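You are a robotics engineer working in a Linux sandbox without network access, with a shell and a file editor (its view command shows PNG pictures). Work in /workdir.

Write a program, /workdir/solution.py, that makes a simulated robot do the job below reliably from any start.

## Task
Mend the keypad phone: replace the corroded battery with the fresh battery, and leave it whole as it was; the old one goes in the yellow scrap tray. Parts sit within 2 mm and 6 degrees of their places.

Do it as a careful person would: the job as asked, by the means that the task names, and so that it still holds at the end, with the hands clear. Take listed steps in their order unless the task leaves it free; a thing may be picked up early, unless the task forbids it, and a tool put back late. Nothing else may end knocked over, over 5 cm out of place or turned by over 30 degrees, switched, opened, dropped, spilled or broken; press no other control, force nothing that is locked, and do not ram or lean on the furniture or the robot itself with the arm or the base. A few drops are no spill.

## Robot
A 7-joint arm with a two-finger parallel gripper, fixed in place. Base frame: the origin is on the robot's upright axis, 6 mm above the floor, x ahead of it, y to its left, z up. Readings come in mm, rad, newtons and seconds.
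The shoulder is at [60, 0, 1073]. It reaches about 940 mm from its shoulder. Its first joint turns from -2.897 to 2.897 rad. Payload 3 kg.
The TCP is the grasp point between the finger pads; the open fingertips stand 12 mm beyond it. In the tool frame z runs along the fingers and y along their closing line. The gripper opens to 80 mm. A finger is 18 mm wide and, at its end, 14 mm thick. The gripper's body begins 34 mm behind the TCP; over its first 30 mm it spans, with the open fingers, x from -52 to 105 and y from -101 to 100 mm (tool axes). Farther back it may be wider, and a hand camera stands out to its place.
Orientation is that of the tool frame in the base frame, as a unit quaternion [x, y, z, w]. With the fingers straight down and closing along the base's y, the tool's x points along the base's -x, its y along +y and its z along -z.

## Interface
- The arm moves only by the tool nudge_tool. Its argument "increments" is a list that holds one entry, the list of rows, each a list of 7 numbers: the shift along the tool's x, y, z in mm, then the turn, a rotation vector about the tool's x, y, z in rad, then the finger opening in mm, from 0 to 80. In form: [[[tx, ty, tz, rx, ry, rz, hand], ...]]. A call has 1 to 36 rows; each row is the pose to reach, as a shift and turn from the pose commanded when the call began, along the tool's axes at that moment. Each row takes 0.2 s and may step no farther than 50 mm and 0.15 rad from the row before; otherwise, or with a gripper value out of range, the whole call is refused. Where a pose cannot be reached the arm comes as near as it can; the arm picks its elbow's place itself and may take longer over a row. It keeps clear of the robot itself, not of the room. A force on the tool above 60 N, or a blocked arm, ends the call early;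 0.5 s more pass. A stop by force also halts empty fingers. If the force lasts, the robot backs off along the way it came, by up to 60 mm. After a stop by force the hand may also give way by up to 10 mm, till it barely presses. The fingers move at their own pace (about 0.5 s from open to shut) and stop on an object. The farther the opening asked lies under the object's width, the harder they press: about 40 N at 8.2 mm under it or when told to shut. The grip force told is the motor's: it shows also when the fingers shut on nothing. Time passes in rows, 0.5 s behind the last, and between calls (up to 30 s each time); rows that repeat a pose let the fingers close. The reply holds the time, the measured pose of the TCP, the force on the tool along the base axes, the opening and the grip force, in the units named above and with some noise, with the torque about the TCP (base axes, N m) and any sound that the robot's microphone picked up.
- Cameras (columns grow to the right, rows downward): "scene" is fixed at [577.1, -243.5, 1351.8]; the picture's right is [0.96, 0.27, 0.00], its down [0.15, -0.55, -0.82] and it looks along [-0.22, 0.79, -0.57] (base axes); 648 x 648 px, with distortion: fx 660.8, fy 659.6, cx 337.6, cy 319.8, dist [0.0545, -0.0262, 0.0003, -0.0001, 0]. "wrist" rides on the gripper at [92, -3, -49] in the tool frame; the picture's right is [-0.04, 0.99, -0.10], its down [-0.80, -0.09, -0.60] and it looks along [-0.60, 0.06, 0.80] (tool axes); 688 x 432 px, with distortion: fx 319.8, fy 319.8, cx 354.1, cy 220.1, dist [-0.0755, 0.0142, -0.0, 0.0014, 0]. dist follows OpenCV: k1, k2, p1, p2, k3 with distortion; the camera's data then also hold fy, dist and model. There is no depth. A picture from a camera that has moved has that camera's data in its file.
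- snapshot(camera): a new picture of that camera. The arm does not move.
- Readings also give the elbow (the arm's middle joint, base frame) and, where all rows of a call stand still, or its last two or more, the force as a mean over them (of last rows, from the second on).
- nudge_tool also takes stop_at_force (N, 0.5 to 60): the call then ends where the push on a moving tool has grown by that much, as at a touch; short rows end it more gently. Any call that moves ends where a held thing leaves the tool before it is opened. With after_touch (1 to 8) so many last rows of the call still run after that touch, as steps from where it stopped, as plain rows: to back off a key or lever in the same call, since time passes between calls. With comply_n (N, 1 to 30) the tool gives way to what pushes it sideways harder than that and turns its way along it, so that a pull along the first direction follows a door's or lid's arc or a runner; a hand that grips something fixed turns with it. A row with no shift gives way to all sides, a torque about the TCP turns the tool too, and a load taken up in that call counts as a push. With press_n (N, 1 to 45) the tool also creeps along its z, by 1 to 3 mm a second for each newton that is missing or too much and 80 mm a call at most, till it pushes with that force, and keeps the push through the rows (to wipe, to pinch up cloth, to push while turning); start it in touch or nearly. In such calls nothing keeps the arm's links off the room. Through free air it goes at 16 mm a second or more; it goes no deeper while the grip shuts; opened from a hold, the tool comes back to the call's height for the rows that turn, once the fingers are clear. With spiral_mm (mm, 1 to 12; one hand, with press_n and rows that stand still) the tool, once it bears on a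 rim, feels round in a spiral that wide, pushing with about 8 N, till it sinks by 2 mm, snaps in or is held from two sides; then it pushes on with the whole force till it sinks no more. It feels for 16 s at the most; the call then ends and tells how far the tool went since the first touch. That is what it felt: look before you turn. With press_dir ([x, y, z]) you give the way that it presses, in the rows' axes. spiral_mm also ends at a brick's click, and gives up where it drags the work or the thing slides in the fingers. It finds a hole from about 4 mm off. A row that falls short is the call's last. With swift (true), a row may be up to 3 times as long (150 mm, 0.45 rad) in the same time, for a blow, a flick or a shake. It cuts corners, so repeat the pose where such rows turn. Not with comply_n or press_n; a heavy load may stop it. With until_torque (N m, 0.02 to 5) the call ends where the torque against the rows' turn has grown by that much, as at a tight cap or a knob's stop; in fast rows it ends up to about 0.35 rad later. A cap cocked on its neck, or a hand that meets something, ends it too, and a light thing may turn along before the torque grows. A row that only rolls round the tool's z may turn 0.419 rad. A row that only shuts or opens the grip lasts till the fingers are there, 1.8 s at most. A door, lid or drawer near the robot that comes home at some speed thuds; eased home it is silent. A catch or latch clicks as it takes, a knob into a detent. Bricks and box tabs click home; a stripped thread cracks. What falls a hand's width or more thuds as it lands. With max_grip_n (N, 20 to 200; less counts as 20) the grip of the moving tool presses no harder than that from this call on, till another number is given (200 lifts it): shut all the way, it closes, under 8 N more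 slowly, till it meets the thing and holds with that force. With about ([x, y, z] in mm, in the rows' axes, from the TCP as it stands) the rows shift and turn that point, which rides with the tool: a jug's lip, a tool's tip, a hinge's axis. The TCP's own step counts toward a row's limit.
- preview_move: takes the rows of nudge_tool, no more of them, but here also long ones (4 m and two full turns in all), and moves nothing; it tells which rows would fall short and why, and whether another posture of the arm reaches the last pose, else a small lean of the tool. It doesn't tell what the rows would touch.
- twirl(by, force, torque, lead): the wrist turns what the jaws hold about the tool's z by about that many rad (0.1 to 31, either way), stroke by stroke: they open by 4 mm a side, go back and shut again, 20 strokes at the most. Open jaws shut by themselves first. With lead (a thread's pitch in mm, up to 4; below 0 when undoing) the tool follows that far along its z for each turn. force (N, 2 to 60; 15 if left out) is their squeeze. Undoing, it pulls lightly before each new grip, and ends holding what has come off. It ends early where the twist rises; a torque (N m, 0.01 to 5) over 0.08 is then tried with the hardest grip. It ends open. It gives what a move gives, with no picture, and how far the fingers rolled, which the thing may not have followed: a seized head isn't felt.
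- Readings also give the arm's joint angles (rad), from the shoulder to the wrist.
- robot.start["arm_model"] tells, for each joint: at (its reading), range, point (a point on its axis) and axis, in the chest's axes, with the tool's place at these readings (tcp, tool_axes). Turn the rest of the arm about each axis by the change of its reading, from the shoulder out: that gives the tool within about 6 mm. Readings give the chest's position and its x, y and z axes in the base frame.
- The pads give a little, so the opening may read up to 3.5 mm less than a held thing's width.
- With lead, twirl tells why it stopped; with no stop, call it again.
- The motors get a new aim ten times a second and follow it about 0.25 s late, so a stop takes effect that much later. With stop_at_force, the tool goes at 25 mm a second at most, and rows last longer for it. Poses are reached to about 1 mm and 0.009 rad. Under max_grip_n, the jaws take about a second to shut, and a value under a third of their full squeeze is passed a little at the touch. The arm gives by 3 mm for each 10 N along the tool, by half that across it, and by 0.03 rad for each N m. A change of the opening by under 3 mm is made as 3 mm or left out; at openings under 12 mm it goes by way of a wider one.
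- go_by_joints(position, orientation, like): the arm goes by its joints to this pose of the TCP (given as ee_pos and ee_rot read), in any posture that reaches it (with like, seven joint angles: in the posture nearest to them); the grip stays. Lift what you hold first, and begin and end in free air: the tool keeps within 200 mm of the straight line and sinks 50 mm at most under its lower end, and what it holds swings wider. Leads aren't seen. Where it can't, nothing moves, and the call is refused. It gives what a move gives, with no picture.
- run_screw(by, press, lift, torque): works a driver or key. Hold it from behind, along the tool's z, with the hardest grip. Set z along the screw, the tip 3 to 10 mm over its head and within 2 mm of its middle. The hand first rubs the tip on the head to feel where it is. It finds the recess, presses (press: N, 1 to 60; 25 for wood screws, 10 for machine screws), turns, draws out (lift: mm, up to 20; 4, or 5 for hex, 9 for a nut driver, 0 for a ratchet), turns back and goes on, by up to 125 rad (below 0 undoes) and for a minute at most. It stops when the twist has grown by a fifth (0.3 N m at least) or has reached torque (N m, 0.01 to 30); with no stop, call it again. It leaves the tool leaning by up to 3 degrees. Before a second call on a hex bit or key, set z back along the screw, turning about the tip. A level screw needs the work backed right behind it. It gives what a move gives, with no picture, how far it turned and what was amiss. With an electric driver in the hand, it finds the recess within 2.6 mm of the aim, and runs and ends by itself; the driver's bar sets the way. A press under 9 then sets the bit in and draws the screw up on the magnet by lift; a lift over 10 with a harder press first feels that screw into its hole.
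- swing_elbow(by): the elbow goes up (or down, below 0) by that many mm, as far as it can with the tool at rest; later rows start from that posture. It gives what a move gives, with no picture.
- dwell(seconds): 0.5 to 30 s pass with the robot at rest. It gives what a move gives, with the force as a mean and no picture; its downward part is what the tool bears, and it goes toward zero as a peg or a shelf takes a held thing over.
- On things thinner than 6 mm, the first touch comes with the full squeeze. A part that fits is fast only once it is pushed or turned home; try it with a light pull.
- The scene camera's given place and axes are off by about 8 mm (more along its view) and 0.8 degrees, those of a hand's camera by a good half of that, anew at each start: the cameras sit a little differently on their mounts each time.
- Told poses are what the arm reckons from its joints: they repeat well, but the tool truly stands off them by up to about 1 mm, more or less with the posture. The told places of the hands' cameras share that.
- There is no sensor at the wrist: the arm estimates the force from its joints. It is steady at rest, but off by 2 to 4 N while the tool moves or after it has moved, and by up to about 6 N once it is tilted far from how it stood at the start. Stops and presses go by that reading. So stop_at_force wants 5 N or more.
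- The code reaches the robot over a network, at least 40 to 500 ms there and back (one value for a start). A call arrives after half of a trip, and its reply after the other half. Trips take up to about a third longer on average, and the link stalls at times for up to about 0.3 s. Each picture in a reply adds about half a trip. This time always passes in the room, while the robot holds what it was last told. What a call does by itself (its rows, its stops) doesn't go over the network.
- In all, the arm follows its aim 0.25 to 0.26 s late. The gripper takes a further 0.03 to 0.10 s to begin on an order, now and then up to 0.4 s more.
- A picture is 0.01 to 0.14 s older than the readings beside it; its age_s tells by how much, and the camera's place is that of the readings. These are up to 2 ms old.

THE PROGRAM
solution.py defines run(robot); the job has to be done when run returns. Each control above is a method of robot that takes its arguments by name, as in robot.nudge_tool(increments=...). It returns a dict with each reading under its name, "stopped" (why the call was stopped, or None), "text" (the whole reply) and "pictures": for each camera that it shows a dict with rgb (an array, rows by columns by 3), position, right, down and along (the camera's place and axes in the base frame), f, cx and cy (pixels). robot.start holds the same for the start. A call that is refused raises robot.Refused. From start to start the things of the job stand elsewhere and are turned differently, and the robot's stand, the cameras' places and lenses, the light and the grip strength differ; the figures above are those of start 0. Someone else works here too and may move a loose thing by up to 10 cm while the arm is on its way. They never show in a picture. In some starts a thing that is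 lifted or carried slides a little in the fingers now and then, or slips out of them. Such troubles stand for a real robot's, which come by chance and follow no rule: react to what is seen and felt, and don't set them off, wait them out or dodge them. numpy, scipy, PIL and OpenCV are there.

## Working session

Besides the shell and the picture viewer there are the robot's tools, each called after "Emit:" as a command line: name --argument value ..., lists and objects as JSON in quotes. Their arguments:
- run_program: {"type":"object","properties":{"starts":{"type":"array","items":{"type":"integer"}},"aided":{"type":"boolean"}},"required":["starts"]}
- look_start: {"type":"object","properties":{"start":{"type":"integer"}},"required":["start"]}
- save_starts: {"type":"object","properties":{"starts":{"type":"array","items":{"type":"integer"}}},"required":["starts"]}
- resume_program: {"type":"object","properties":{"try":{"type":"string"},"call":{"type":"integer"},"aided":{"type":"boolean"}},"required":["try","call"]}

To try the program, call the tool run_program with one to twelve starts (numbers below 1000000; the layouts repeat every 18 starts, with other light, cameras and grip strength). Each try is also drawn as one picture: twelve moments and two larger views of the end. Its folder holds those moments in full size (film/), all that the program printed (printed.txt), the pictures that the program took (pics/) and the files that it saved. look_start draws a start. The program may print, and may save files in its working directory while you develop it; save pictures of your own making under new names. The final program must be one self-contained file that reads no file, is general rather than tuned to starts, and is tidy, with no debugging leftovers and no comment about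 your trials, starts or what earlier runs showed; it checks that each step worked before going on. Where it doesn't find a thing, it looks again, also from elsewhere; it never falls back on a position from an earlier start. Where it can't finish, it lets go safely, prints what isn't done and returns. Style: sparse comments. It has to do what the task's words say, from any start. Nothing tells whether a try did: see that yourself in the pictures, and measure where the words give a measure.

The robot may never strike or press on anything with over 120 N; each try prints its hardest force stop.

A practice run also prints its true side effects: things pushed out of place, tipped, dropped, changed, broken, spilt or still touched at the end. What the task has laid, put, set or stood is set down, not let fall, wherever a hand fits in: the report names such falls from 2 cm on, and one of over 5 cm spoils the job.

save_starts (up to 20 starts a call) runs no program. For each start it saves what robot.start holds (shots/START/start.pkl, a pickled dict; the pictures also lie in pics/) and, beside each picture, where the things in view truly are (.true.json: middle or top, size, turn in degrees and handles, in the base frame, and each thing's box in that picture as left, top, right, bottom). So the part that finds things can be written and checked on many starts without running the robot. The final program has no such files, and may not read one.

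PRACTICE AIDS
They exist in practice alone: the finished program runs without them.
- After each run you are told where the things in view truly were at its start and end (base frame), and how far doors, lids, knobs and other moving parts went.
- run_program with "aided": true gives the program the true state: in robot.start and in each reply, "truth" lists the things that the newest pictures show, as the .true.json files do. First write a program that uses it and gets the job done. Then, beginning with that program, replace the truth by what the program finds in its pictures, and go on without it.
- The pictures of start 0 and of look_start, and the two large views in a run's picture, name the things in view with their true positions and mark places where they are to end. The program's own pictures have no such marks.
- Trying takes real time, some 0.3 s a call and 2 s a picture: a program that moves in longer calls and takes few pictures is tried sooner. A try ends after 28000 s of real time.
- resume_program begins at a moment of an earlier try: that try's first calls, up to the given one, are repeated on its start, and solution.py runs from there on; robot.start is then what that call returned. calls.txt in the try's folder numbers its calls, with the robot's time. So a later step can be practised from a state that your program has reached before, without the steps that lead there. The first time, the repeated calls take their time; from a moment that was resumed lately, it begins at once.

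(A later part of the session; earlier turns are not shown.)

```bash
cd /workdir/dev && cat ../src/c_find.py ../src/d_arm.py
```

```text
# ---------------------------------------------------------------- finding things

def red(rgb):
    r, g, b = np.moveaxis(rgb, -1, 0)
    return np.clip((redness(rgb) - 0.12) / 0.15, 0, 1) * (g - b < 0.42 * (r - b))


def yellow(rgb):
    r, g, b = np.moveaxis(rgb, -1, 0)
    return np.clip(((np.minimum(r, g) - b) / (g + b + 12) - 0.15) / 0.12, 0, 1) * (g - b > 0.5 * (r - b))


def light(rgb):
    return np.sqrt(rgb.min(-1))


def hues(rgb):
    r, g, b = np.moveaxis(np.log(rgb + 12), -1, 0)
    return np.stack([8 * (r - g), 2 * (r + g) - 4 * b], -1)


def matlike(rgb):
    return (rgb[..., 2] - rgb[..., 0]) / (rgb[..., 2] + rgb[..., 0] + 12) > 0.25


def sketch(size, *marks):
    """A top face at a pixel per mm; each mark is (x from, x to, y from, y to, shade)."""
    x, y = np.meshgrid(*(np.arange(-h, h + 1) for h in np.round(size[:2] / 2 + size[1] / 6)))
    face = ((np.abs(x) < size[0] / 2) & (np.abs(y) < size[1] / 2)).astype(np.float32)
    for x0, x1, y0, y1, shade in marks:
        face[(x >= x0) & (x <= x1) & (y >= y0) & (y <= y1)] = shade
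    return face


@dataclass(eq=False)
class Part:
    name: str
    size: np.ndarray
    edges: object
    tint: object
    pattern: np.ndarray = None
    seat: np.ndarray = None
    pose: np.ndarray = None


def soften(image, sigma):
    return cv2.GaussianBlur(image.astype(np.float32), None, sigma)


def shows_tray(view, pose):
    """Whether the picture is yellow within a tray's walls and not around them."""
    inside = np.vstack([trace(ring(*TRAY[:2] * k, 5), 4)[0] for k in (0.3, 0.5, 0.7)])
    around = trace(ring(*TRAY[:2] + 50, 20, 9), 4)[0]
    shares = []
    for points in (inside, around):
        pixels = view.project(apply(pose, points))[None]
        valid = view.shows(pixels)
        shares.append((yellow(view.sample(pixels)) * valid).sum() / max(valid.sum(), 10))
    log('   tray', np.array(shares))  #DEV
    return shares[0] > 0.85 and shares[1] < 0.15


def resemblance(part, view, pose, scale):
    rgb, valid = view.flatten(pose, np.array(part.pattern.shape[1::-1]) // 2, scale)
    if valid.mean() < 0.6:
        return 0.0
    a, b = (soften(image, 1.2)[valid] for image in (part.tint(rgb), part.pattern))
    return unit((a - a.mean(0)).ravel()) @ unit((b - b.mean(0)).ravel())


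def search(part, view, heights, scale, allowed):
    """Level poses at which the picture resembles a part, the best first."""
    found, half = [], 170
    for z in heights:
        centre = view.on_plane(view.centre, z)[0]
        step = np.linalg.norm(centre - view.eye) / half
        rgb, valid = view.flatten(level(centre), (half, half), step)
        plan = part.tint(rgb)
        plan[~valid] = np.median(plan[valid], axis=0)
        plan = soften(plan, 1.2 / step)
        plan[::2] += 0.02  # keeps blank areas from matching anything
        pattern = cv2.resize(soften(part.pattern, 1.2), None, fx=scale / step, fy=scale / step)
        middle = (np.array(pattern.shape[1::-1]) - 1) / 2
        for degrees in range(0, 360, 10):
            turn = cv2.getRotationMatrix2D((half, half), degrees, 1)
            turned = cv2.warpAffine(plan, turn, plan.shape[:2], flags=cv2.INTER_NEAREST,
                                    borderMode=cv2.BORDER_REPLICATE)
            scores = cv2.matchTemplate(turned, pattern, cv2.TM_CCOEFF_NORMED)
            for _ in range(3):
                _, score, _, corner = cv2.minMaxLoc(scores)
                shift = np.r_[(corner + middle - half) * step, 0]
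                found.append((score, level(centre, np.radians(degrees)) @ level(shift)))
                cv2.circle(scores, corner, int(25 / step), 0, -1)
    best = []
    for score, pose in sorted(found, key=lambda entry: -entry[0]):
        if score > 0.55 and allowed(pose) and all(apart(pose, other) > 15 for other in best):
            best.append(pose)
            log('   cand', part.name, round(score, 2), pose)  #DEV
            if len(best) == 3:
                break
    return best


def grille_contrast(view, pose, scale):
    """How strongly the speaker's slots show where a cover in this pose has them."""
    patch, _ = view.flatten(pose @ level([GRILLE_X * scale, 0, 0]), (16, 12), 0.4)
    return np.abs(np.diff(patch[..., 0].mean(0))).mean()


def sight_phone(view):
    """Roughly where the red thing on the mat is, by its direction and apparent size."""
    mask = (soften(red(view.rgb), 1.5) > 0.5).astype(np.uint8)
    circle = np.array([flat(a)[:2] for a in np.linspace(0, 2 * np.pi, 48)])
    blobs = []
    for contour in cv2.findContours(mask, cv2.RETR_EXTERNAL, cv2.CHAIN_APPROX_SIMPLE)[0]:
        m = cv2.moments(cv2.convexHull(contour))
        if m["m00"] > 400:
            centre = np.array([m["m10"], m["m01"]]) / m["m00"]
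            around = centre + np.sqrt(m["m00"]) * np.array([1.6, 2.0, 2.4])[:, None, None] * circle
            on_mat = (matlike(view.sample(around)) & view.shows(around)).mean()
            blobs.append((on_mat, m["m00"], tuple(centre)))
    on_mat, area, centre = max(blobs, default=(0, 0, None))
    if on_mat < 0.4:
        return None
    ray = view.rays(centre)[0]
    face = PHONE[0] * PHONE[1] * abs(ray[2]) + PHONE[:2].mean() * PHONE[2] * np.hypot(*ray[:2])
    solid_angle = area * (ray @ view.pose[:3, 2]) ** 3 / view.focal.prod()
    return view.eye + ray * np.sqrt(face / solid_angle)


def crossing(eyes, rays):
    """The points nearest to several rays each, and how far the rays miss them."""
    across = np.eye(3) - rays[..., :, None] * rays[..., None, :]
    eyes = np.array(eyes)[:, None, :, None]
    points = np.linalg.solve(across.sum(0) + 1e-9 * np.eye(3), (across @ eyes).sum(0))
    return points[..., 0], np.linalg.norm(across @ (points - eyes), axis=(2, 3)).max(0)


def stereo_points(views):
    sift = cv2.SIFT_create(contrastThreshold=0.01)
    features = []
    for view in views:
        grey = cv2.normalize(view.rgb.mean(-1), None, 0, 255, cv2.NORM_MINMAX, cv2.CV_8U)
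        marks, codes = sift.detectAndCompute(grey, 1 - view.hidden)
        if len(marks) > 10:
            features.append((view.eye, view.rays([mark.pt for mark in marks]), codes))
    cloud = [np.empty((0, 3))]
    for (eye_a, rays_a, codes_a), (eye_b, rays_b, codes_b) in combinations(features, 2):
        pairs = [(best.queryIdx, best.trainIdx)
                 for best, second in cv2.BFMatcher().knnMatch(codes_a, codes_b, k=2)
                 if best.distance < 0.8 * second.distance]
        if pairs and np.linalg.norm(eye_a - eye_b) > 60:
            a, b = np.transpose(pairs)
            points, miss = crossing([eye_a, eye_b], np.array([rays_a[a], rays_b[b]]))
            cloud.append(points[miss < 1.0])
    return np.vstack(cloud)


@dataclass
class Board:
    """An upright board: x runs along it and z points out of its face."""
    pose: np.ndarray
    half_width: float

    def clearance(self, points):
        x, _, z = apply(np.linalg.inv(self.pose), points).T
        return np.maximum(z, np.abs(x) - self.half_width).min()


def find_board(views, phone):
    cloud = stereo_points(views) - phone
    cloud = cloud[(cloud[:, 2] > -10) & (np.linalg.norm(cloud, axis=1) < 450)]
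    if len(cloud) < 25:
        return None
    a, b, c = cloud[np.random.default_rng(0).integers(len(cloud), size=(3, 1500))]
    normals = unit(np.cross(b - a, c - a))
    near = np.abs(normals @ cloud.T - (normals * a).sum(1)[:, None]) < 3
    near[np.hypot(*normals.T[:2]) < 0.6] = False
    face = cloud[near[near.sum(1).argmax()]] + phone
    if len(face) < 25:
        return None
    middle = face.mean(0)
    normal = np.linalg.svd(face - middle, full_matrices=False)[2][2]
    normal *= np.sign(normal @ (phone - middle))
    along = unit(np.cross(UP, normal))
    ends = np.sort((face - middle) @ along)[[0, -1]]
    axes = np.column_stack([along, np.cross(normal, along), normal])
    log('board', len(face), len(cloud), middle + along * ends.mean(), normal, np.ptp(ends))  #DEV
    return Board(rigid(axes, middle + along * ends.mean()), np.ptp(ends) / 2 + 45)


class Mat:
    """A map of the work mat around the phone."""
    STEP = 3.0
    HALF = (140, 100)

    def __init__(self, views, frame):
        self.frame = frame
        plans = [view.flatten(frame, self.HALF, self.STEP) for view in views]
        bare = ndimage.median_filter(np.any([matlike(rgb) & valid for rgb, valid in plans], axis=0), 3)
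        labels, count = ndimage.label(ndimage.binary_opening(bare, iterations=2))
        if not count:
            raise Trouble("the work mat is nowhere to be seen")
        bare = labels == 1 + np.bincount(labels.ravel())[1:].argmax()
        self.free = ndimage.distance_transform_edt(bare) * self.STEP
        centre, size, degrees = cv2.minAreaRect(cv2.findNonZero(bare.astype(np.uint8)))
        centre = np.r_[np.subtract(centre, self.HALF) * self.STEP, 0]
        self.pose = frame @ level(centre, np.radians(degrees + 90 * (size[0] < size[1])))
        self.half_size = np.sort(size)[::-1] * self.STEP / 2
        log('mat', step_between(frame, self.pose), self.half_size)  #DEV

    def room(self, points):
        """How far bare mat extends around each point."""
        cells = apply(np.linalg.inv(self.frame), points)[:, :2] / self.STEP + self.HALF
        return ndimage.map_coordinates(self.free, cells.T[::-1], order=1)

    def outside(self, points):
        """How far each point lies past the mat's ends and past its sides."""
        return np.abs(apply(np.linalg.inv(self.pose), points)[..., :2]) - self.half_size


# ---------------------------------------------------------------- the arm

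def pointing_down(heading, pitch):
    """Tool axes with the camera looking along heading; pitch lifts the camera's side."""
    return Rotation.from_euler("ZY", [heading, pitch]).as_matrix() @ np.diag([-1.0, 1.0, -1.0])


def fingertips(pose, opening=0.0):
    reach = opening / 2 + np.array([0, 14])
    return apply(pose, list(product((-9, 9), np.r_[-reach, reach], [12])))


def tip_height(pose):
    return fingertips(pose)[:, 2].min()


def with_tips_at(pose, z):
    return moved(pose, (z - tip_height(pose)) * UP)


def hand_on(turn, pitch):
    """The tool's pose in a part's frame with the fingertips on the middle of its top."""
    axes = pointing_down(turn, pitch)
    contact = np.array([-5 * np.tanh(pitch / 0.2), 0.0, 12.0])
    return with_tips_at(rigid(axes, -axes @ contact), 0.0)


class Arm:
    REACH = 716.0
    TO_WRIST = 207.0
    WRIST_OFFSET = 88.0

    def __init__(self, robot):
        self.robot = robot
        self.now = robot.start
        self.opening = 80.0
        self.held_width = 0.0
        self.clicked = False
        self.mount = np.zeros(6)
        self.camera = np.linalg.inv(self.pose) @ View(robot.start["pictures"]["wrist"]).told
        model = robot.start["arm_model"]
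        self.shoulder = np.add(robot.start["chest position"], model["point"][1])
        self.roll_middle = np.mean(model["range"][6])
        self.roll_span = np.ptp(model["range"][6]) / 2

    @property
    def pose(self):
        return rigid(Rotation.from_quat(self.now["ee_rot"]).as_matrix(), self.now["ee_pos"])

    @property
    def force(self):
        return np.array(self.now.get("mean force", self.now["wrist_force"]), float)

    @property
    def width(self):
        return self.now["gripper_width"]

    def spare_reach(self, pose):
        """What is left of the arm's stretch or of the wrist's roll (a radian counts 100 mm)."""
        x, y, z = pose[:3, :3].T @ (pose[:3, 3] - self.shoulder)
        stretch = np.hypot(z - self.TO_WRIST, np.hypot(x, y) - self.WRIST_OFFSET)
        roll = wrap(np.arctan2(y, -x) - self.roll_middle)
        return min(self.REACH - stretch, 100 * (self.roll_span - abs(roll) - 0.05))

    def heading(self, pose):
        """The tool's heading, counted so that a turn never crosses the wrist's stop."""
        x, y, _ = pose[:3, 3] - self.shoulder
        middle = np.arctan2(y, x) - self.roll_middle
        return middle + wrap(np.arctan2(-pose[0, 1], pose[1, 1]) - middle)

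    def path(self, a, b, step):
        turn = self.heading(b) - self.heading(a)
        lean = step_between(level(np.zeros(3), turn) @ a, b) * [0, 0, 0, 1, 1, 1]
        shift = b[:3, 3] - a[:3, 3]
        count = int(max(np.linalg.norm(shift) / step, (abs(turn) + np.linalg.norm(lean)) / 0.14)) + 1
        return [rigid((level(np.zeros(3), t * turn) @ a @ offset(t * lean))[:3, :3], a[:3, 3] + t * shift)
                for t in np.arange(1, count + 1) / count]

    def move(self, goal, step=35.0, hold=1, **options):
        """Go from the measured pose to a goal; tells whether a touch stopped the move."""
        start = self.pose
        poses = self.path(start, goal, step) + [goal] * hold
        for k in range(0, len(poses), 36):
            rows = [[*map(float, step_between(start, pose)), float(self.opening)]
                    for pose in poses[k:k + 36]]
            start = poses[k:k + 36][-1]
            self.now = self.robot.nudge_tool(increments=[rows], **options)
            stopped = self.now["stopped"]
            for sound in re.findall("snap|pop", str(self.now.get("heard"))):
                self.clicked = sound == "snap"
            if self.held_width and (self.width < self.held_width - 8 or "left the tool" in str(stopped)):
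                self.held_width = 0.0
                raise Trouble("the part slipped out of the fingers")
            if stopped and not options.keys() & {"stop_at_force", "press_n"}:
                raise Trouble(f"the arm was stopped: {stopped}")
            if stopped:
                return True
        return False

    def shift(self, by, **options):
        return self.move(moved(self.pose, np.asarray(by)), **options)

    def settle(self, goal):
        for _ in range(4):
            error = np.abs(step_between(self.pose, goal))
            if error[:3].max() < 0.25 and error[3:].max() < 0.005:
                break
            self.move(goal, step=4)

    def open(self, opening):
        self.held_width = 0.0
        if min(opening, 80.0) != self.opening:
            self.opening = min(opening, 80.0)
            self.move(self.pose, hold=2)

    def grip(self, width):
        self.opening = 0.0
        self.move(self.pose, hold=3, max_grip_n=40)
        log('grip', self.width, round(width, 1), self.now['grasp_force'])  #DEV
        if not width - 5 < self.width < width + 3:
            self.open(width + 14)
            raise Trouble("the fingers did not close on the part")
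        self.held_width = self.width

    def lower(self, depth, step=1.2):
        """Go down until something is touched; tells whether it was."""
        return self.shift(-depth * UP, step=step, hold=0, stop_at_force=7)

    def unload(self, load):
        """The small sideways shift that gives way to a load on the tool."""
        sideways = load * [1, 1, 0]
        size = np.linalg.norm(sideways)
        return unit(sideways) * np.clip((size - 1.0) / 4, 0, 1.5)

    def push(self, rest, force, until_click=0.0):
        """Press down from a touch, harder while a click is awaited, then ease off again."""
        start, travel = self.pose, np.zeros(3)
        for _ in range(32):
            load = self.force - rest
            missing = max(force, 0.0 if self.clicked else until_click) - load[2]
            if missing < 1 or np.linalg.norm(step_between(start, self.pose)[:3]) > 5:
                break
            change = self.unload(load) - min(1.6, missing / 2.5 + 0.3) * UP
            self.shift(change, hold=2)
            travel += change
        log('push', self.force - rest, step_between(start, self.pose)[:3], travel)  #DEV
        self.shift(self.pose[:3, 3] - start[:3, 3] - travel, step=4)

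    def wriggle(self):
        """Feel for the seat in a small spiral under a light push."""
        down = list(map(float, -self.pose[2, :3]))
        self.move(self.pose, hold=4, press_n=12, press_dir=down, spiral_mm=3)
        self.shift(3 * UP)

    def pull(self, bearing):
        """Draw the held part up by a few mm while bearing sideways with the given force."""
        start, rest = self.pose, self.force
        for k in range(30):
            load = self.force - rest
            if self.pose[2, 3] > start[2, 3] + 3:
                return
            if load[2] < -45:
                break
            sideways = self.unload(load + bearing) * (apart(self.pose, start) < 2.5)
            building = k < 6 and np.linalg.norm(sideways) > 1.0
            self.shift(sideways + (0.0 if building else 1.5) * UP, hold=2)
            log('   pull', self.force - rest, self.pose[:3, 3] - start[:3, 3], self.now.get('heard'))  #DEV
        raise Trouble("the part does not come out")

    def picture(self):
        view = View(self.robot.snapshot(camera="wrist")["pictures"]["wrist"], self.mount)
        view.tool = view.told @ np.linalg.inv(self.camera)
        pad = [(x, y, z) for x in (-10, 10) for y in (-0.5, 15.5) for z in (-8, 13)]
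        stem = [(x, y, z) for x in (-12, 12) for y, z in ((6, -6), (17, -6), (14, -40), (34, -40))]
        for side, solid in product((-1, 1), (pad, stem)):
            view.hide(apply(view.tool, np.add(solid, [0, self.width / 2, 0]) * [1, side, 1]))
        return view
```

```bash
cd /workdir/dev && cat ../src/e_bench.py
```

```text
# ---------------------------------------------------------------- looking round the bench

TALL_THINGS = 160.0
LEVEL_SLACK = np.array([10, 10, 10, 0, 0, 0.2])
TILT_SLACK = np.array([10, 10, 10, 0.3, 0.3, 0.2])
MOUNT_SLACK = np.array([3, 3, 5, 0.007, 0.007, 0.007])

# Changes of heading, pitch, distance and aim for a view that is blocked, the mildest first.
VIEW_CHANGES = sorted(product(np.arange(-9, 10) / 3, (0, 0.15, -0.15, -0.3, -0.5, -0.7),
                              (0, 30, 70, 140), (0, 30, 60, 110)),
                      key=lambda c: np.linalg.norm(np.divide(c, (1.0, 0.4, 70, 45))))


class Bench:
    """Knows where things are and moves the hand safely among them."""

    def __init__(self, robot):
        self.robot = robot
        self.arm = Arm(robot)
        self.scale = 1.0
        self.board = self.mat = None
        self.fixtures = []
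        self.phone = Part("phone", PHONE, phone_edges, red, sketch(PHONE, (38, 45, -4, 4, 0.0)))
        self.cover = Part("cover", COVER, cover_edges, red, sketch(COVER), COVER_SEAT)
        self.tray = Part("scrap tray", TRAY, None, yellow, sketch(TRAY))
        self.old = Part("corroded battery", BATTERY, corroded_edges, hues, None, BATTERY_SEAT)
        label = sketch(BATTERY, (15, 24, -15, 15, 0.2), (22, 25, 3, 11, 0.3),
                       (-22, -2, 3, 13, 0.75), (-19, 1, -12, -9, 0.5))
        self.fresh = Part("fresh battery", BATTERY, fresh_edges, light, label, BATTERY_SEAT)

    @property
    def top(self):
        return self.phone.pose[2, 3]

    @property
    def table(self):
        return self.top - JIG_HEIGHT * self.scale

    @property
    def outward(self):
        """The heading across the phone, away from the robot."""
        side = np.sign(self.phone.pose[:3, 1] @ (self.phone.pose[:3, 3] - self.arm.shoulder))
        return yaw_of(self.phone.pose) + side * np.pi / 2

    def seat(self, part):
        return self.phone.pose @ level(part.seat * self.scale)

    def boxes(self, points, part):
        """For everything on the mat but this part: its top, and how far each point is from it."""
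        loose = [(other.pose, other.size) for other in (self.tray, self.cover, self.fresh, self.old)
                 if other is not part and other.pose is not None]
        for pose, size in self.fixtures + loose:
            outside = np.abs(apply(np.linalg.inv(levelled(pose)), points)) - size / 2
            yield max(pose[2, 3], self.table + size[2]), outside[:, :2].max(1)

    def room(self, points, part):
        return np.min([self.mat.room(points), *(gaps for _, gaps in self.boxes(points, part))], axis=0)

    def ground(self, points, part):
        """The height of whatever stands at or right beside each point."""
        heights = self.table + 5.0 * (self.mat.room(points) < 2)
        for top, gaps in self.boxes(points, part):
            heights = np.where(gaps < 2, np.maximum(heights, top), heights)
        return heights

    def clearance(self, pose):
        """How far the hand's body is from the things on the bench."""
        points = apply(pose, HAND)
        floor = np.full(len(points), self.table + 22)
        if self.mat:
            floor[self.mat.room(points) > 15] = self.table + 8
            floor[self.mat.outside(points)[:, 0] > 50] = self.table + TALL_THINGS
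        floor[np.linalg.norm(points[:, :2] - self.phone.pose[:2, 3], axis=1) < 85] = self.top
        spare = (points[:, 2] - floor).min()
        return min(spare, self.board.clearance(points)) if self.board else spare

    def strain(self, pose):
        """How awkward a tool pose is; infinite if it cannot be taken."""
        reach = self.arm.spare_reach(pose)
        room = self.clearance(pose) - 5 if reach > 0 else -1
        return max(0, 1 - reach / 16) + max(0, 0.5 - room / 24) if room > 0 else np.inf

    def travel(self, goal, step=35.0, hold=1):
        """Go to a pose, by a detour upward and away from the leaflet where that is needed."""
        start = self.arm.pose
        away = unit(self.board.pose[:3, 2] * [1, 1, 0]) if self.board else -flat(self.outward)
        low = self.top + 12
        for rise, back in product((0, 25, 70), (0, 25, 50, 90, 140)):
            stops = [moved(with_tips_at(end, max(tip_height(end), low + rise)), back * away)
                     for end in (start, goal)]
            if not back and not rise:
                stops = [stop for stop, end in zip(stops, (start, goal)) if tip_height(end) < low - 7]
            route = [start, *stops, goal]
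            poses = [pose for a, b in zip(route, route[1:]) for pose in self.arm.path(a, b, 20)]
            needed = min(4, self.clearance(start) - 1)
            if all(self.clearance(pose) > needed and self.arm.spare_reach(pose) > -2 for pose in poses):
                break
        else:
            raise Trouble("there is no free way for the hand")
        if back and tip_height(start) < low - 7:
            self.arm.move(with_tips_at(start, low), hold=0)
        for stop in stops:
            self.arm.move(stop, step, hold=0)
        for _ in range(3):
            self.arm.move(goal, step, hold)
            if np.linalg.norm(step_between(self.arm.pose, goal) * [1, 1, 1, 100, 100, 100]) < 6:
                return
            log('fell short', step_between(self.arm.pose, goal), self.arm.spare_reach(goal), self.arm.now['joint angles'])  #DEV
        raise Trouble("the hand did not get where it was sent")

    def look(self, target, heading, pitch=0.0, distance=150.0):
        """A picture of a point, from as near to the wished view as the arm can stand."""
        def options():
            for turn, lean, extra, back in VIEW_CHANGES:
                axes = pointing_down(heading + turn, pitch + lean)
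                sight = axes @ apply(self.arm.camera, [0, 0, distance + extra])
                pose = rigid(axes, target - sight + back * inward)
                yield with_tips_at(pose, max(tip_height(pose), self.top + 15))

        inward = unit((self.arm.shoulder - target) * [1, 1, 0])
        pose = next((pose for pose in options()
                     if self.arm.spare_reach(pose) > 10 and self.clearance(pose) > 12), None)
        if pose is None:
            raise Trouble("there is no place to look from")
        self.travel(pose, hold=2)
        self.arm.open(80)
        return self.arm.picture()

    def overviews(self, back=0.0):
        for along in (0, -150, 150):
            target = apply(self.phone.pose, [along, 0, 0]) - back * flat(self.outward)
            yield self.look(target, self.outward, 0.1, 330)

    def allowed(self, pose):
        before_board = not self.board or self.board.clearance([pose[:3, 3]]) > 0
        return before_board and (not self.mat or self.mat.outside(pose[:3, 3]).max() < 50)

    def first_views(self):
        """Pictures from the hand's present height: where the scene camera points, then all round."""
        arm = self.arm
        height, start = max(arm.pose[2, 3], arm.shoulder[2] - 50), arm.pose[:3, 3] - arm.shoulder
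        seen = sight_phone(View(self.robot.snapshot(camera="scene")["pictures"]["scene"]))
        stands = [(np.arctan2(start[1], start[0]) + turn, 520) for turn in (0, -0.7, -1.4, 0.7, 1.4)]
        if seen is not None:
            x, y, _ = seen - arm.shoulder
            stands.insert(0, (np.arctan2(y, x), np.clip(np.hypot(x, y) - 150, 400, 650)))
        for azimuth, radius in stands:
            stand = rigid(pointing_down(azimuth, 0.05), arm.shoulder + radius * flat(azimuth))
            arm.move(at_height(stand, height), hold=2)
            yield arm.picture()

    def find_phone(self):
        for view in self.first_views():
            seen = sight_phone(view)
            poses = [] if seen is None else search(self.phone, view, [seen[2]], 1.0, self.allowed)
            for pose in poses:
                if apart(pose, level(seen)) < 25:
                    return pose
        raise Trouble("the phone is nowhere to be seen")

    def calibrate(self, views, reaches):
        """Measure the phone's pose and size together with the hand camera's true mount."""
        result = fit(phone_edges, views, self.phone.pose, self.scale, LEVEL_SLACK,
                     0.05, MOUNT_SLACK, reaches)
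        log('calibrate', result.pose, round(result.scale, 3), result.mount, round(result.support, 2))  #DEV
        if result.support < 0.5:
            raise Trouble("the phone could not be measured")
        self.phone.pose, self.scale, self.arm.mount = result.pose, result.scale, result.mount
        for view in views:
            view.mount = result.mount

    def survey(self):
        self.phone.pose = self.find_phone()
        views = list(self.overviews())
        sights = [(view.eye, sight_phone(view)) for view in views]
        sights = [(eye, unit(seen - eye)[None]) for eye, seen in sights
                  if seen is not None and apart(level(seen), self.phone.pose) < 60]
        if len(sights) > 1:
            eyes, rays = zip(*sights)
            self.phone.pose[:3, 3] = crossing(eyes, np.array(rays))[0][0] + 4 * UP
        self.calibrate(views, (12, 8, 6, 4, 3, 2))
        self.board = find_board(views, self.phone.pose[:3, 3])
        if not self.board:
            views += self.overviews(back=-50)
            self.board = find_board(views, self.phone.pose[:3, 3])

        across, along = self.outward, yaw_of(self.phone.pose) + np.pi
        stations = [(0, across - 0.6 * wrap(along - across), 0.0, 170), (35, across, 0.25, 140),
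                    (-35, across, -0.05, 150), (0, along, 0.5, 150), (10, along, 0.0, 130)]
        close = [self.look(apply(self.phone.pose, [x, 0, 0]), *station) for x, *station in stations]
        self.calibrate(views + close, (24, 16, 10, 6, 4, 3, 2, 2))
        self.board = find_board(views + close, self.phone.pose[:3, 3])
        self.mat = Mat(views, at_height(self.phone.pose, self.table))
        for part in (self.tray, self.fresh):
            sightings = [(resemblance(part, view, pose, self.scale), pose) for view in views
                         for pose in search(part, view, [self.table + 18], self.scale, self.allowed)]
            part.pose = max(sightings, key=lambda entry: entry[0], default=(0, None))[1]
        self.cover.pose, self.old.pose = self.seat(self.cover), self.seat(self.old)
        head = self.phone.pose @ level([(PHONE[0] - HEAD[0]) / 2 * self.scale, 0, 0])
        self.fixtures = [(pose, size * self.scale) for pose, size in
                         ((self.mat.frame, JIG_PLATE), (self.mat.frame, JIG_BLOCKS), (head, HEAD))]
        if self.fresh.pose is not None:
            self.fixtures.append((at_height(self.fresh.pose, self.table), BATTERY_STAND))

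    def masked(self, view):
        """Blank out the phone's head, which is as red as the cover."""
        view.hide(apply(self.phone.pose, HEAD_SOLID * self.scale))
        return view

    def spot(self, part, view):
        heights = [16] if part is self.tray else [8, 20, 32]
        return search(part, self.masked(view), self.table + np.array(heights), self.scale, self.allowed)

    def guesses(self, part):
        if part.pose is not None:
            yield part.pose
        for back in (0, 90):
            for view in self.overviews(back):
                yield from self.spot(part, view)[:2]

    def match(self, part, views, pose, reaches=(10, 6, 4, 3, 2, 2)):
        """The best fit of a part near a pose, level unless it clearly lies tilted."""
        result = fit(part.edges, views, levelled(pose), self.scale, LEVEL_SLACK, reaches=reaches)
        for start in (result.pose, pose):
            tilted = fit(part.edges, views, start, self.scale, TILT_SLACK, reaches=reaches)
            if tilt_of(tilted.pose) > 0.04 and tilted.support > result.support + 0.05:
                result = tilted
        likeness = max(resemblance(part, view, result.pose, self.scale) for view in views[-2:])
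        log('   match', part.name, len(views), result.pose, round(result.support, 2), round(likeness, 2))  #DEV
        result.support *= likeness if likeness > 0.65 else 0.0
        return result

    def right_way_round(self, part, view, pose):
        """The pose or its look-alike that is turned end for end, whichever the picture bears out."""
        if part is self.cover:
            twin = pose @ level(np.zeros(3), np.pi)
            return max(pose, twin, key=lambda end: grille_contrast(view, end, self.scale))
        label_shift = (BAND_X - BATTERY[0] / 2) * self.scale if part is self.fresh else 0.0
        twin = pose @ level([label_shift, 0, 0], np.pi)
        return max(pose, twin, key=lambda end: self.match(part, [view], end).support)

    def measure(self, part, guess):
        heading = self.arm.heading(self.arm.pose)
        if part is self.tray:
            return next(iter(self.spot(part, self.look(guess[:3, 3], heading, 0.3, 240))), None)
        view = self.look(guess[:3, 3], heading, 0.35, 190)
        rough = max((self.match(part, [view], pose) for pose in self.spot(part, view)),
                    key=lambda result: result.support, default=None)
        if not rough or rough.support < 0.35:
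            return None
        pose, views = self.right_way_round(part, view, rough.pose), [view]
        for pitch in (0.5, 0.0):
            views.append(self.masked(self.look(pose[:3, 3], yaw_of(pose) + np.pi, pitch, 135)))
        pose = self.match(part, views, pose, (20, 14, 9, 6, 4, 3)).pose
        fine = self.match(part, views, self.right_way_round(part, views[1], pose))
        return fine.pose if fine.support > 0.55 else None

    def locate(self, part):
        """Measure where a part lies, looking further afield if it is not where it was."""
        for guess in self.guesses(part):
            pose = self.measure(part, guess)
            if pose is not None:
                log('located', part.name, pose, error_of(part, pose))  #DEV
                part.pose = pose
                return pose
        raise Trouble(f"the {part.name} is nowhere to be seen")
```

```bash
cd /workdir/dev && cat ../src/f_job.py; cat devtail.py; cat state.py
```

```text
# ---------------------------------------------------------------- the repair

BY_THE_SIDES = np.pi
PROUD = 1.1
AWKWARD = 20.0
FINGER_ROOM = 20.0
PITCHES = np.radians(np.arange(-15, 41, 5))


class Repair(Bench):
    def __init__(self, robot):
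        super().__init__(robot)
        self.held = None
        self.grip = None
        self.untouched = {self.cover, self.old}
        self.seat_pitch = {}
        self.pushed_home = None
        self.failed_turns = []
        self.pushes = []
        self.used_spots = []

    def near_seat(self, part, distance, angle):
        error = step_between(self.seat(part), part.pose)
        return np.linalg.norm(error[:2]) < distance and abs(error[2]) < 4 and abs(error[5]) < angle

    def hand_for(self, part, turn, pitch):
        """The tool's pose in the part's frame, the fingertips just above its underside."""
        return moved(hand_on(turn, pitch), -0.78 * part.size[2] * self.scale * UP)

    def span(self, part, turn):
        return part.size[int(abs(np.cos(turn)) > 0.5)] * self.scale

    def in_tray(self, part):
        if self.tray.pose is None:
            return False
        x, y, z = step_between(self.tray.pose, part.pose)[:3]
        return abs(x) < 48 and abs(y) < 36 and z < 4

    def footprint(self, part, pose, margin=0.0):
        grid = np.array(list(product(np.linspace(-0.5, 0.5, 5), np.linspace(-0.5, 0.5, 5), [0])))
        return apply(pose, grid * (part.size * self.scale + [0, 2 * margin, 0]))

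    def grasp_turns(self, part):
        return [turn for turn in (BY_THE_SIDES, 0.0, np.pi / 2, -np.pi / 2) if self.span(part, turn) < 66]

    def choose_grasp(self, part, to_seat, seated):
        """The cost, turn and pitch of the handiest grasp."""
        def cost(turn, pitch):
            hand = self.hand_for(part, turn, pitch)
            onward = self.strain(self.seat(part) @ hand) if to_seat else 0.0
            regrip = 4.0 if to_seat else 1.5
            tips = fingertips(part.pose @ hand, self.span(part, turn) + 12)
            cramped = not seated and (tips[:, 2] < self.ground(tips, part) - 0.5).any()
            return (self.strain(part.pose @ hand) + 2.5 * abs(pitch) + AWKWARD * cramped
                    + (min(onward, regrip) if turn == BY_THE_SIDES else regrip)
                    + 3 * self.failed_turns.count(turn))

        best = min((cost(*grasp), *grasp) for grasp in product(self.grasp_turns(part), PITCHES))
        log('grasp', part.name, np.degrees(best[1:]), round(best[0], 2), self.arm.spare_reach(part.pose @ self.hand_for(part, *best[1:])), self.clearance(part.pose @ self.hand_for(part, *best[1:])))  #DEV
        return best

    def above(self, pose, lift=8.0):
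        return with_tips_at(pose, max(self.top + 8, tip_height(pose) + lift))

    def head_in(self, view, slack=(2, 2, 2, 0, 0, 0.01)):
        result = fit(head_edges, [view], self.phone.pose, self.scale, slack, reaches=(12, 8, 5, 3, 2, 2))
        log('   head', step_between(self.phone.pose, result.pose) * [1, 1, 1, 57, 57, 57], round(result.support, 2))  #DEV
        return result

    def refresh_phone(self, view):
        head = self.head_in(view)
        if head.support < 0.5:
            raise Trouble("the phone is not in its place")
        self.phone.pose = head.pose

    def refresh_grip(self, view):
        """Measure how the held part sits in the fingers, since it may have slid."""
        def attempt(slide, sink, lean):
            guess = view.tool @ self.grip @ offset([slide, 0, -sink, 0, lean, 0])
            return fit(self.held.edges, [view], guess, self.scale, [4, 0.6, 2, 0.01, 0.05, 0.02])

        best = attempt(0, 0, 0)
        if best.support < 0.8:
            others = [attempt(*start) for start in product((0, -4, 4, -9, 9), (0, 3), (0, -0.2, 0.2))]
            best = max(others, key=lambda result: result.support)
        log('   in hand', step_between(view.tool @ self.grip, best.pose) * [1, 1, 1, 57, 57, 57], round(best.support, 2))  #DEV
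        if best.support < 0.55:
            raise Trouble(f"the {self.held.name} sits badly in the fingers")
        self.grip = np.linalg.inv(view.tool) @ best.pose

    def push_plans(self, part):
        """Ways to push a part along the mat, each as its cost, side, tool pose and shift."""
        height = part.size[2] * self.scale
        slants = ((0, 0), (0, -9), (0, 9), (-0.3, 0), (0.3, 0))
        for side, (veer, aside), distance in product(np.arange(4) * np.pi / 2, slants, range(25, 150, 20)):
            face = part.pose @ level(np.zeros(3), side)
            face = face @ level([-self.span(part, side + np.pi / 2) / 2, aside, 0])
            way = flat(yaw_of(face) + veer)
            end = at_height(moved(levelled(part.pose), distance * way), self.table + height)
            swept = np.vstack([self.footprint(part, part.pose) + t * way for t in range(10, distance + 1, 10)])
            blocked = (self.ground(swept, part) > swept[:, 2] - height + 3).sum()
            crowded = np.mean(self.room(self.footprint(part, end, FINGER_ROOM), part) < 8)
            tried = sum(apart(pose, part.pose) < 15 and side == earlier for pose, earlier in self.pushes)
            regrasp = min(self.strain(end @ self.hand_for(part, turn, 0.0)) for turn in self.grasp_turns(part))
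            cost = distance / 100 + abs(aside) / 20 + blocked / 6 + 10 * crowded + 3 * tried + min(regrasp, 3)
            for turn, pitch in product(np.arange(4) * np.pi / 2, (0, 0.25, 0.5)):
                start = levelled(face) @ level([-19, 0, 0]) @ hand_on(turn, pitch)
                track = np.vstack([fingertips(start) + t * way for t in range(0, distance + 11, 5)])
                tips = self.ground(track, part).max() + 2
                if tips < face[2, 3] - 2:
                    start, shift = with_tips_at(start, tips), (distance + 10) * way
                    strain = self.strain(start) + self.strain(moved(start, shift))
                    yield cost + strain + 2 * pitch + abs(np.sin(turn)), side, start, shift

    def push_clear(self, part):
        """Push a part out onto open mat with the shut fingers; tells whether there was a way."""
        arm = self.arm
        plans = [plan for plan in self.push_plans(part) if plan[0] < AWKWARD]
        if not plans:
            return False
        _, side, start, shift = min(plans, key=lambda plan: plan[0])
        log('slide', part.name, _, np.degrees(side), shift @ levelled(part.pose)[:3, :3], step_between(levelled(part.pose), start), tip_height(start) - self.table)  #DEV
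        self.pushes.append((part.pose, side))
        self.travel(self.above(start))
        arm.open(0)
        arm.move(start, step=2, stop_at_force=8)
        if arm.pose[2, 3] < start[2, 3] + 1.5:
            arm.move(moved(start, shift), step=4, stop_at_force=9)
            log('   touch', arm.pose[:3, 3] - start[:3, 3] - shift, arm.now['stopped'])  #DEV
            part.pose = moved(part.pose, arm.pose[:3, 3] - start[:3, 3])
            arm.shift(-4 * unit(shift), hold=0)
        arm.move(self.above(arm.pose), step=12)
        return True

    def plan_pick(self, part, to_seat, seated):
        """The turn and pitch for a grasp; a part that lies awkwardly is first pushed clear."""
        cost, turn, pitch = self.choose_grasp(part, to_seat or seated, seated)
        awkward = cost >= AWKWARD or tilt_of(part.pose) > 0.28 or len(self.failed_turns) > 1
        if awkward and not seated and not self.in_tray(part) and self.push_clear(part):
            self.failed_turns.clear()
            raise Trouble(f"the {part.name} lay awkwardly and had to be pushed aside")
        if cost == np.inf:
            raise Trouble(f"the {part.name} is out of the hand's reach")
        return turn, pitch

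    def pick(self, part, to_seat=False):
        arm = self.arm
        seated = self.near_seat(part, 2.5, 0.07)
        turn, pitch = self.plan_pick(part, to_seat, seated)
        self.travel(moved(self.above(part.pose @ hand_on(turn, pitch)), 4 * UP), hold=2)
        arm.open(80)
        view = arm.picture()
        if part in self.untouched:
            self.refresh_phone(view)
            part.pose = self.seat(part)
            self.seat_pitch[part.size[0]] = pitch
        else:
            seen = fit(part.edges, [view], part.pose, self.scale, [1, 1, 0.3, 0.01, 0.01, 0.02])
            log('   still there', step_between(part.pose, seen.pose) * [1, 1, 1, 57, 57, 57], seen.support)  #DEV
            if seen.support < 0.55 or apart(seen.pose, part.pose) > 2.5:
                raise Trouble(f"the {part.name} has moved")
        self.failed_turns.append(turn)
        grasp = part.pose @ self.hand_for(part, turn, pitch)
        arm.open(self.span(part, turn) + 12)
        if arm.move(grasp, step=2, stop_at_force=8) and arm.pose[2, 3] > grasp[2, 3] + 1.5:
            raise Trouble(f"a finger finds no room beside the {part.name}")
        arm.settle(grasp)
        self.untouched.discard(part)
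        arm.grip(self.span(part, turn))
        self.failed_turns.clear()
        self.pushed_home = None
        self.held, self.grip = part, np.linalg.inv(arm.pose) @ part.pose
        dev_in_hand(self)  #DEV
        if seated:
            self.unseat()
        arm.move(self.above(grasp), step=8)

    def unseat(self):
        """Pull the gripped part off; if the phone comes along, jam it against its jig's end."""
        arm = self.arm
        home, rest = arm.pose, arm.force
        for bearing in (0, 15, 21, 28):
            arm.pull(-bearing * self.phone.pose[:3, 0])
            arm.move(at_height(home, max(arm.pose[2, 3], home[2, 3] + 4)), hold=2)
            head = self.head_in(arm.picture(), (1, 1, 4, 0, 0, 0.01))
            if head.support > 0.5 and head.pose[2, 3] < self.top + 2:
                return
            arm.settle(moved(home, 3 * UP))
            arm.move(home, step=1.5, stop_at_force=8)
            arm.push(rest, 15)
        self.release()
        raise Trouble("the phone comes out of its jig")

    def release(self):
        arm = self.arm
        self.held.pose, self.held = arm.pose @ self.grip, None
        arm.open(arm.width + 11)
        arm.move(self.above(arm.pose), step=12)

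    def set_down(self, pose):
        arm, goal = self.arm, pose @ np.linalg.inv(self.grip)
        self.used_spots.append(pose)
        self.travel(self.above(goal), step=25)
        arm.move(moved(goal, 4 * UP), step=4, stop_at_force=8)
        touched = arm.lower(arm.pose[2, 3] - goal[2, 3] + 9)
        log('set down', touched, arm.pose[:3, 3] - goal[:3, 3], pose)  #DEV
        if not touched or arm.pose[2, 3] > goal[2, 3] + 12:
            raise Trouble(f"the {self.held.name} cannot be set down there")
        arm.shift(2 * UP, hold=0)
        self.release()

    def park(self):
        """Lay the held part on bare mat, where it is easy to take up again for the phone."""
        part, hand = self.held, np.linalg.inv(self.grip)
        regrasp = self.hand_for(part, BY_THE_SIDES, self.seat_pitch[part.size[0]])
        height = self.table + part.size[2] * self.scale
        best, lowest = None, np.inf
        for x, y, turn in product(range(-240, 241, 12), range(-180, 181, 12), (0, 0.5, -0.5, 1, -1)):
            cost = np.hypot(x, y) / 100 + abs(turn)
            if cost > lowest:
                continue
            pose = at_height(self.seat(part) @ level([x, y, 0], turn), height)
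            room = self.room(self.footprint(part, pose, FINGER_ROOM), part).min()
            if room > 6:
                cost += max(0, 1 - room / 20) + apart(pose, self.arm.pose) / 400
                cost += self.strain(pose @ hand) + self.strain(pose @ regrasp)
                cost += 2 * sum(apart(pose, spot) < 50 for spot in self.used_spots)
                if cost < lowest:
                    best, lowest = pose, cost
        if best is None:
            raise Trouble(f"there is no room to lay down the {part.name}")
        self.set_down(best)

    def line_up(self):
        """Bring the held part just above its seat; gives the tool's pose with the part home."""
        arm, part = self.arm, self.held
        for height in (10, 10) if part is self.cover else (5, 3.5):
            view = arm.picture()
            self.refresh_grip(view)
            self.refresh_phone(view)
            goal = self.seat(part) @ np.linalg.inv(self.grip)
            if arm.spare_reach(goal) < 0 or self.clearance(goal) < 3:
                raise Trouble(f"the {part.name} has turned in the fingers")
            arm.settle(at_height(goal, arm.pose[2, 3]))
            arm.settle(moved(goal, height * UP))
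        return goal

    def push_in(self, goal):
        """Lower the held part into its seat and push; tells whether it went home."""
        arm = self.arm
        rest, arm.clicked = arm.force, False
        arm.move(goal, step=1.5, hold=2, stop_at_force=7)
        log('   lowered', step_between(goal, arm.pose) * [1, 1, 1, 57, 57, 57], arm.force - rest)  #DEV
        if self.held is self.cover:
            on_rim = arm.pose[2, 3] < goal[2, 3] + 3
            arm.push(rest, 18, 48 * on_rim)
        else:
            arm.push(rest, 10)
        log('   pushed', step_between(goal, arm.pose) * [1, 1, 1, 57, 57, 57], arm.force - rest)  #DEV
        return arm.clicked if self.held is self.cover else arm.pose[2, 3] < goal[2, 3] + PROUD

    def insert(self):
        arm, part = self.arm, self.held
        goal = self.seat(part) @ np.linalg.inv(self.grip)
        if self.grip[0, 0] < 0.5 or self.strain(goal) == np.inf:
            return self.park()
        self.travel(self.above(goal), step=25, hold=2)
        goal = self.line_up()
        home = self.push_in(goal)
        if not home and part is self.fresh:
            arm.wriggle()
            home = self.push_in(at_height(arm.pose, goal[2, 3]))
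        dev_in_hand(self)  #DEV
        self.release()
        self.pushed_home = part if home else None

    def press_cover(self):
        """Press on the cover with the shut fingers; tells whether it clicked home."""
        arm = self.arm
        touch = self.cover.pose @ hand_on(BY_THE_SIDES, self.seat_pitch[COVER[0]])
        self.travel(self.above(touch))
        arm.open(0)
        rest, arm.clicked = arm.force, False
        if arm.lower(14):
            arm.push(rest, 18, 48)
        arm.move(self.above(touch), step=8)
        return arm.clicked

    def refit(self, part):
        """Bring a part to its seat, unless it has been pushed home and is seen lying there."""
        self.locate(part)
        log('   off seat', step_between(self.seat(part), part.pose) * [1, 1, 1, 57, 57, 57])  #DEV
        if self.pushed_home is part and self.near_seat(part, 1.5, 0.05) and tilt_of(part.pose) < 0.05:
            return True
        if part is self.cover and self.near_seat(part, 1.1, 0.025) and self.press_cover():
            self.pushed_home = part
            return False
        self.pick(part, to_seat=True)
        self.insert()
        return False

    def take_off_cover(self):
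        if self.cover not in self.untouched:
            pose = self.locate(self.cover)
            if pose[2, 3] < self.table + COVER[2] * self.scale + 2.5 and tilt_of(pose) < 0.05:
                return True
        self.pick(self.cover)
        self.park()
        return False

    def scrap_old_battery(self):
        old = self.old
        if old.pattern is None:
            view = self.look(old.pose[:3, 3], yaw_of(old.pose) + np.pi, 0.5)
            seen = fit(old.edges, [view], self.seat(old), self.scale, LEVEL_SLACK / 5)
            log('old in bay', step_between(self.seat(old), seen.pose), seen.support)  #DEV
            if seen.support < 0.5:
                raise Trouble("no battery shows in the open phone")
            old.pattern = old.tint(view.flatten(seen.pose, (25, 15), self.scale)[0])
        self.locate(self.tray)
        if old not in self.untouched:
            self.locate(old)
            if self.in_tray(old):
                return True
        self.pick(old)
        self.drop_in_tray()
        return False

    def drop_in_tray(self):
        hand, height = np.linalg.inv(self.grip), self.table + 4 + BATTERY[2] * self.scale

        def cost(pose):
            turn = self.arm.heading(pose @ hand) - self.arm.heading(self.arm.pose)
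            return self.strain(pose @ hand) + abs(turn) / 3 + apart(pose, self.tray.pose) / 15 + 8 * tilt_of(pose)

        pose = min((at_height(self.tray.pose @ level([x, 0, 0], turn) @ offset([0, 0, 0, 0, lean, 0]),
                              height + 25 * abs(lean))
                    for x, turn, lean in product((0, -15, 15), np.arange(12) * np.pi / 6, (0, -0.3, 0.3))),
                   key=cost)
        if cost(pose) == np.inf:
            raise Trouble("the scrap tray is out of reach")
        self.travel(self.above(pose @ hand), step=25, hold=2)
        view = self.arm.picture()
        view.hide(apply(view.tool @ self.grip, BATTERY_SOLID * self.scale * 1.2))
        if not shows_tray(view, self.tray.pose):
            raise Trouble("the scrap tray has moved")
        self.set_down(pose)

    def fit_fresh_battery(self):
        return self.refit(self.fresh)

    def close_phone(self):
        return self.refit(self.cover)

    def look_round(self):
        self.survey()
        return True

    def stand_back(self):
        self.look(self.phone.pose[:3, 3], self.outward, 0.1, 300)
        return True

    def free_hand(self):
        """Raise the hand and put down whatever it still holds."""
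        arm = self.arm
        for _ in range(3):
            try:
                if self.mat:
                    arm.move(self.above(arm.pose, lift=0), step=8)
                if arm.held_width:
                    self.park()
                break
            except (Trouble, self.robot.Refused) as trouble:
                print(f"Trouble: {trouble}.")
        with suppress(Trouble, self.robot.Refused):
            if arm.held_width:
                arm.lower(60, step=3)
                self.release()
        if self.held:
            self.held.pose, self.held = at_height(arm.pose @ self.grip, self.table + 10), None

    def carry_out(self, step):
        """Repeat a step until it sees its work done."""
        for _ in range(12):
            try:
                log('==', step.__name__, self.arm.now['time'])  #DEV
                if step():
                    return True
            except (Trouble, self.robot.Refused) as trouble:
                print(f"Trouble: {trouble}.")
                self.free_hand()
        return False


def run(robot):
    repair = Repair(robot)
    steps = [(repair.look_round, "finding the phone"),
             (repair.take_off_cover, "taking off the cover"),
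             (repair.scrap_old_battery, "putting the corroded battery in the scrap tray"),
             (repair.fit_fresh_battery, "fitting the fresh battery"),
             (repair.close_phone, "closing the phone")]
    while steps and repair.carry_out(steps[0][0]):
        steps.pop(0)
    if repair.mat:
        repair.carry_out(repair.stand_back)
    print("Not done: " + ", ".join(name for _, name in steps) + "." if steps else "The phone is mended.")


import pickle, traceback, time as _time
np.set_printoptions(suppress=True, precision=2, linewidth=200)
DEV = dict(T={}, meta=[], calls=[], n=0, lines=[])
_print = print
def log(*a):
    a = [np.r_[x[:3, 3], np.degrees([yaw_of(x), tilt_of(x)])].round(1) if getattr(x, 'shape', 0) == (4, 4) else round(float(x), 2) if isinstance(x, float) else x for x in a]
    DEV['lines'].append(f"[{DEV['n']}/p{len(DEV['meta']) - 1}] " + ' '.join(map(str, a)))
def print(*a):
    log('!!', *a); _print(f"[{DEV['n']}]", *a)
def error_of(part, pose):
    x = DEV['T'].get({'cover': 'battery cover', 'scrap tray': 'yellow scrap tray'}.get(part.name, part.name))
    return '' if not x else ('truth', (pose[:3, 3] - [*x['centre'][:2], x['foot_top_z'][1]]).round(1).tolist(), x['yaw'], x['tilt'])
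def dev_in_hand(s):
    if not EXTRA: return
    v = s.arm.picture(); s.head_in(v)
    f = fit(s.held.edges, [v], v.tool @ s.grip, s.scale, [4, 0.6, 2, 0.01, 0.05, 0.02])
    log('   (dev in hand)', step_between(v.tool @ s.grip, f.pose) * [1, 1, 1, 57, 57, 57], f.support)
class Spy:
    def __init__(s, robot):
        s.r = robot; s.start = robot.start; s.Refused = robot.Refused; s.now = robot.start
    def nudge_tool(s, **kw):
        r = s.now = s.r.nudge_tool(**kw); DEV['n'] += 1; rows = kw.pop('increments')[0]
        DEV['calls'].append(f"[{DEV['n']}] t{r['time']} n{len(rows)} {np.round(rows[-1], 3).tolist()} {kw} -> {r['ee_pos']} F {r.get('mean force', r['wrist_force'])} w {r['gripper_width']} g {r['grasp_force']} {r.get('heard') or ''} {r['stopped'] or ''}")
        if r.get('heard'): log('   heard', r['heard'])
        return r
    def snapshot(s, camera):
        r = s.r.snapshot(camera=camera); DEV['n'] += 1
        for x in r.pop('truth', []): DEV['T'][x['name']] = x
        if camera == 'wrist':
            DEV['meta'].append(dict(tag=str(DEV['n']) + 'c', cam={k: v for k, v in r['pictures']['wrist'].items() if k != 'rgb'}, pos=s.now['ee_pos'], quat=s.now['ee_rot'], width=s.now['gripper_width'], truth=dict(DEV['T'])))
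        return r
_run = run
EXTRA = False
def run(robot):
    t = _time.process_time()
    try: _run(Spy(robot))
    except Exception: print(traceback.format_exc())
    finally:
        _print('calls', DEV['n'], 'pics', len(DEV['meta']), 'cpu', round(_time.process_time() - t))
        pickle.dump(DEV['meta'], open('meta.pkl', 'wb')); open('log.txt', 'w').write('\n'.join(DEV['lines']) + '\n'); open('moves.txt', 'w').write('\n'.join(DEV['calls']) + '\n')
"""state.py RUN steps 'python that sets part poses'  -> solution.py that resumes with the survey of RUN"""
from lib import *
import lib, pickle, sys, base64, zlib, os
lib.VERBOSE=False
run,first,extra=sys.argv[1],int(sys.argv[2]),sys.argv[3]
M,f=calib2(run); V=[view_of(m,f.mount) for m in M[1:9]]
board=find_board(V,f.pose[:3,3]); mat=Mat(V[:3],at_height(f.pose,f.pose[2,3]-31*f.scale)); mat.free=mat.free.astype(np.float32).round()
st=pickle.load(open('/workdir/shots/0/start.pkl','rb'))
cam=dict(M[1]['cam'],rgb=np.zeros((2,2,3)))
start={'arm_model':st['arm_model'],'chest position':st['chest position'],'pictures':{'wrist':cam},'ee_pos':M[1]['pos'],'ee_rot':M[1]['quat']}
L=lines(run,'old in bay'); pat=None
if L:
    v=view_of(M[L[0][0]],f.mount); pat=hues(v.flatten(f.pose@level(BATTERY_SEAT*f.scale),(25,15),f.scale)[0])
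P={n:true_pose(M[-1],t) for n,t in dict(tray='yellow scrap tray',fresh='fresh battery',cover='battery cover',old='corroded battery').items() if t in M[-1]['truth']}
def plain(x): return {k:plain(v) for k,v in x.items()} if isinstance(x,dict) else x.tolist() if hasattr(x,'tolist') else x
S=plain(dict(start=start,pose=f.pose,scale=f.scale,mount=f.mount,board=board.__dict__,mat=mat.__dict__,pat=pat,P=P))
open('tmp_state.py','w').write(f'''
import base64, zlib
def _run(robot):
    S = pickle.loads(zlib.decompress(base64.b64decode({base64.b64encode(zlib.compress(pickle.dumps(S)))!r})))
    robot.start = S['start']; r = Repair(robot); r.arm.now = robot.now = robot.r.dwell(seconds=0.5); r.arm.opening = r.arm.width
    A = np.array
    r.phone.pose, r.scale, r.arm.mount = A(S['pose']), S['scale'], A(S['mount'])
    r.board = Board(A(S['board']['pose']), S['board']['half_width']); r.mat = Mat.__new__(Mat); r.mat.__dict__ = {{k: A(v) for k, v in S['mat'].items()}}
    if S['pat']: r.old.pattern = A(S['pat'], np.float32)
    for n, p in S['P'].items(): getattr(r, n).pose = A(p)
    r.fixtures = [(r.mat.frame, JIG_PLATE * r.scale), (r.mat.frame, JIG_BLOCKS * r.scale), (r.phone.pose @ level([40 * r.scale, 0, 0]), HEAD * r.scale), (at_height(A({true_pose(M[8],'fresh battery').tolist()}), r.table), BATTERY_STAND)]
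    r.seat_pitch = {{COVER[0]: 0.0, BATTERY[0]: 0.0}}
    r.untouched = {{r.old}} if {first} < 1 else set()
    {extra}
    for step in [r.take_off_cover, r.scrap_old_battery, r.fit_fresh_battery, r.close_phone, r.stand_back][{first}:]:
        print(step.__name__, r.carry_out(step))
''')
os.system('python3 build.py tmp_state.py')
```

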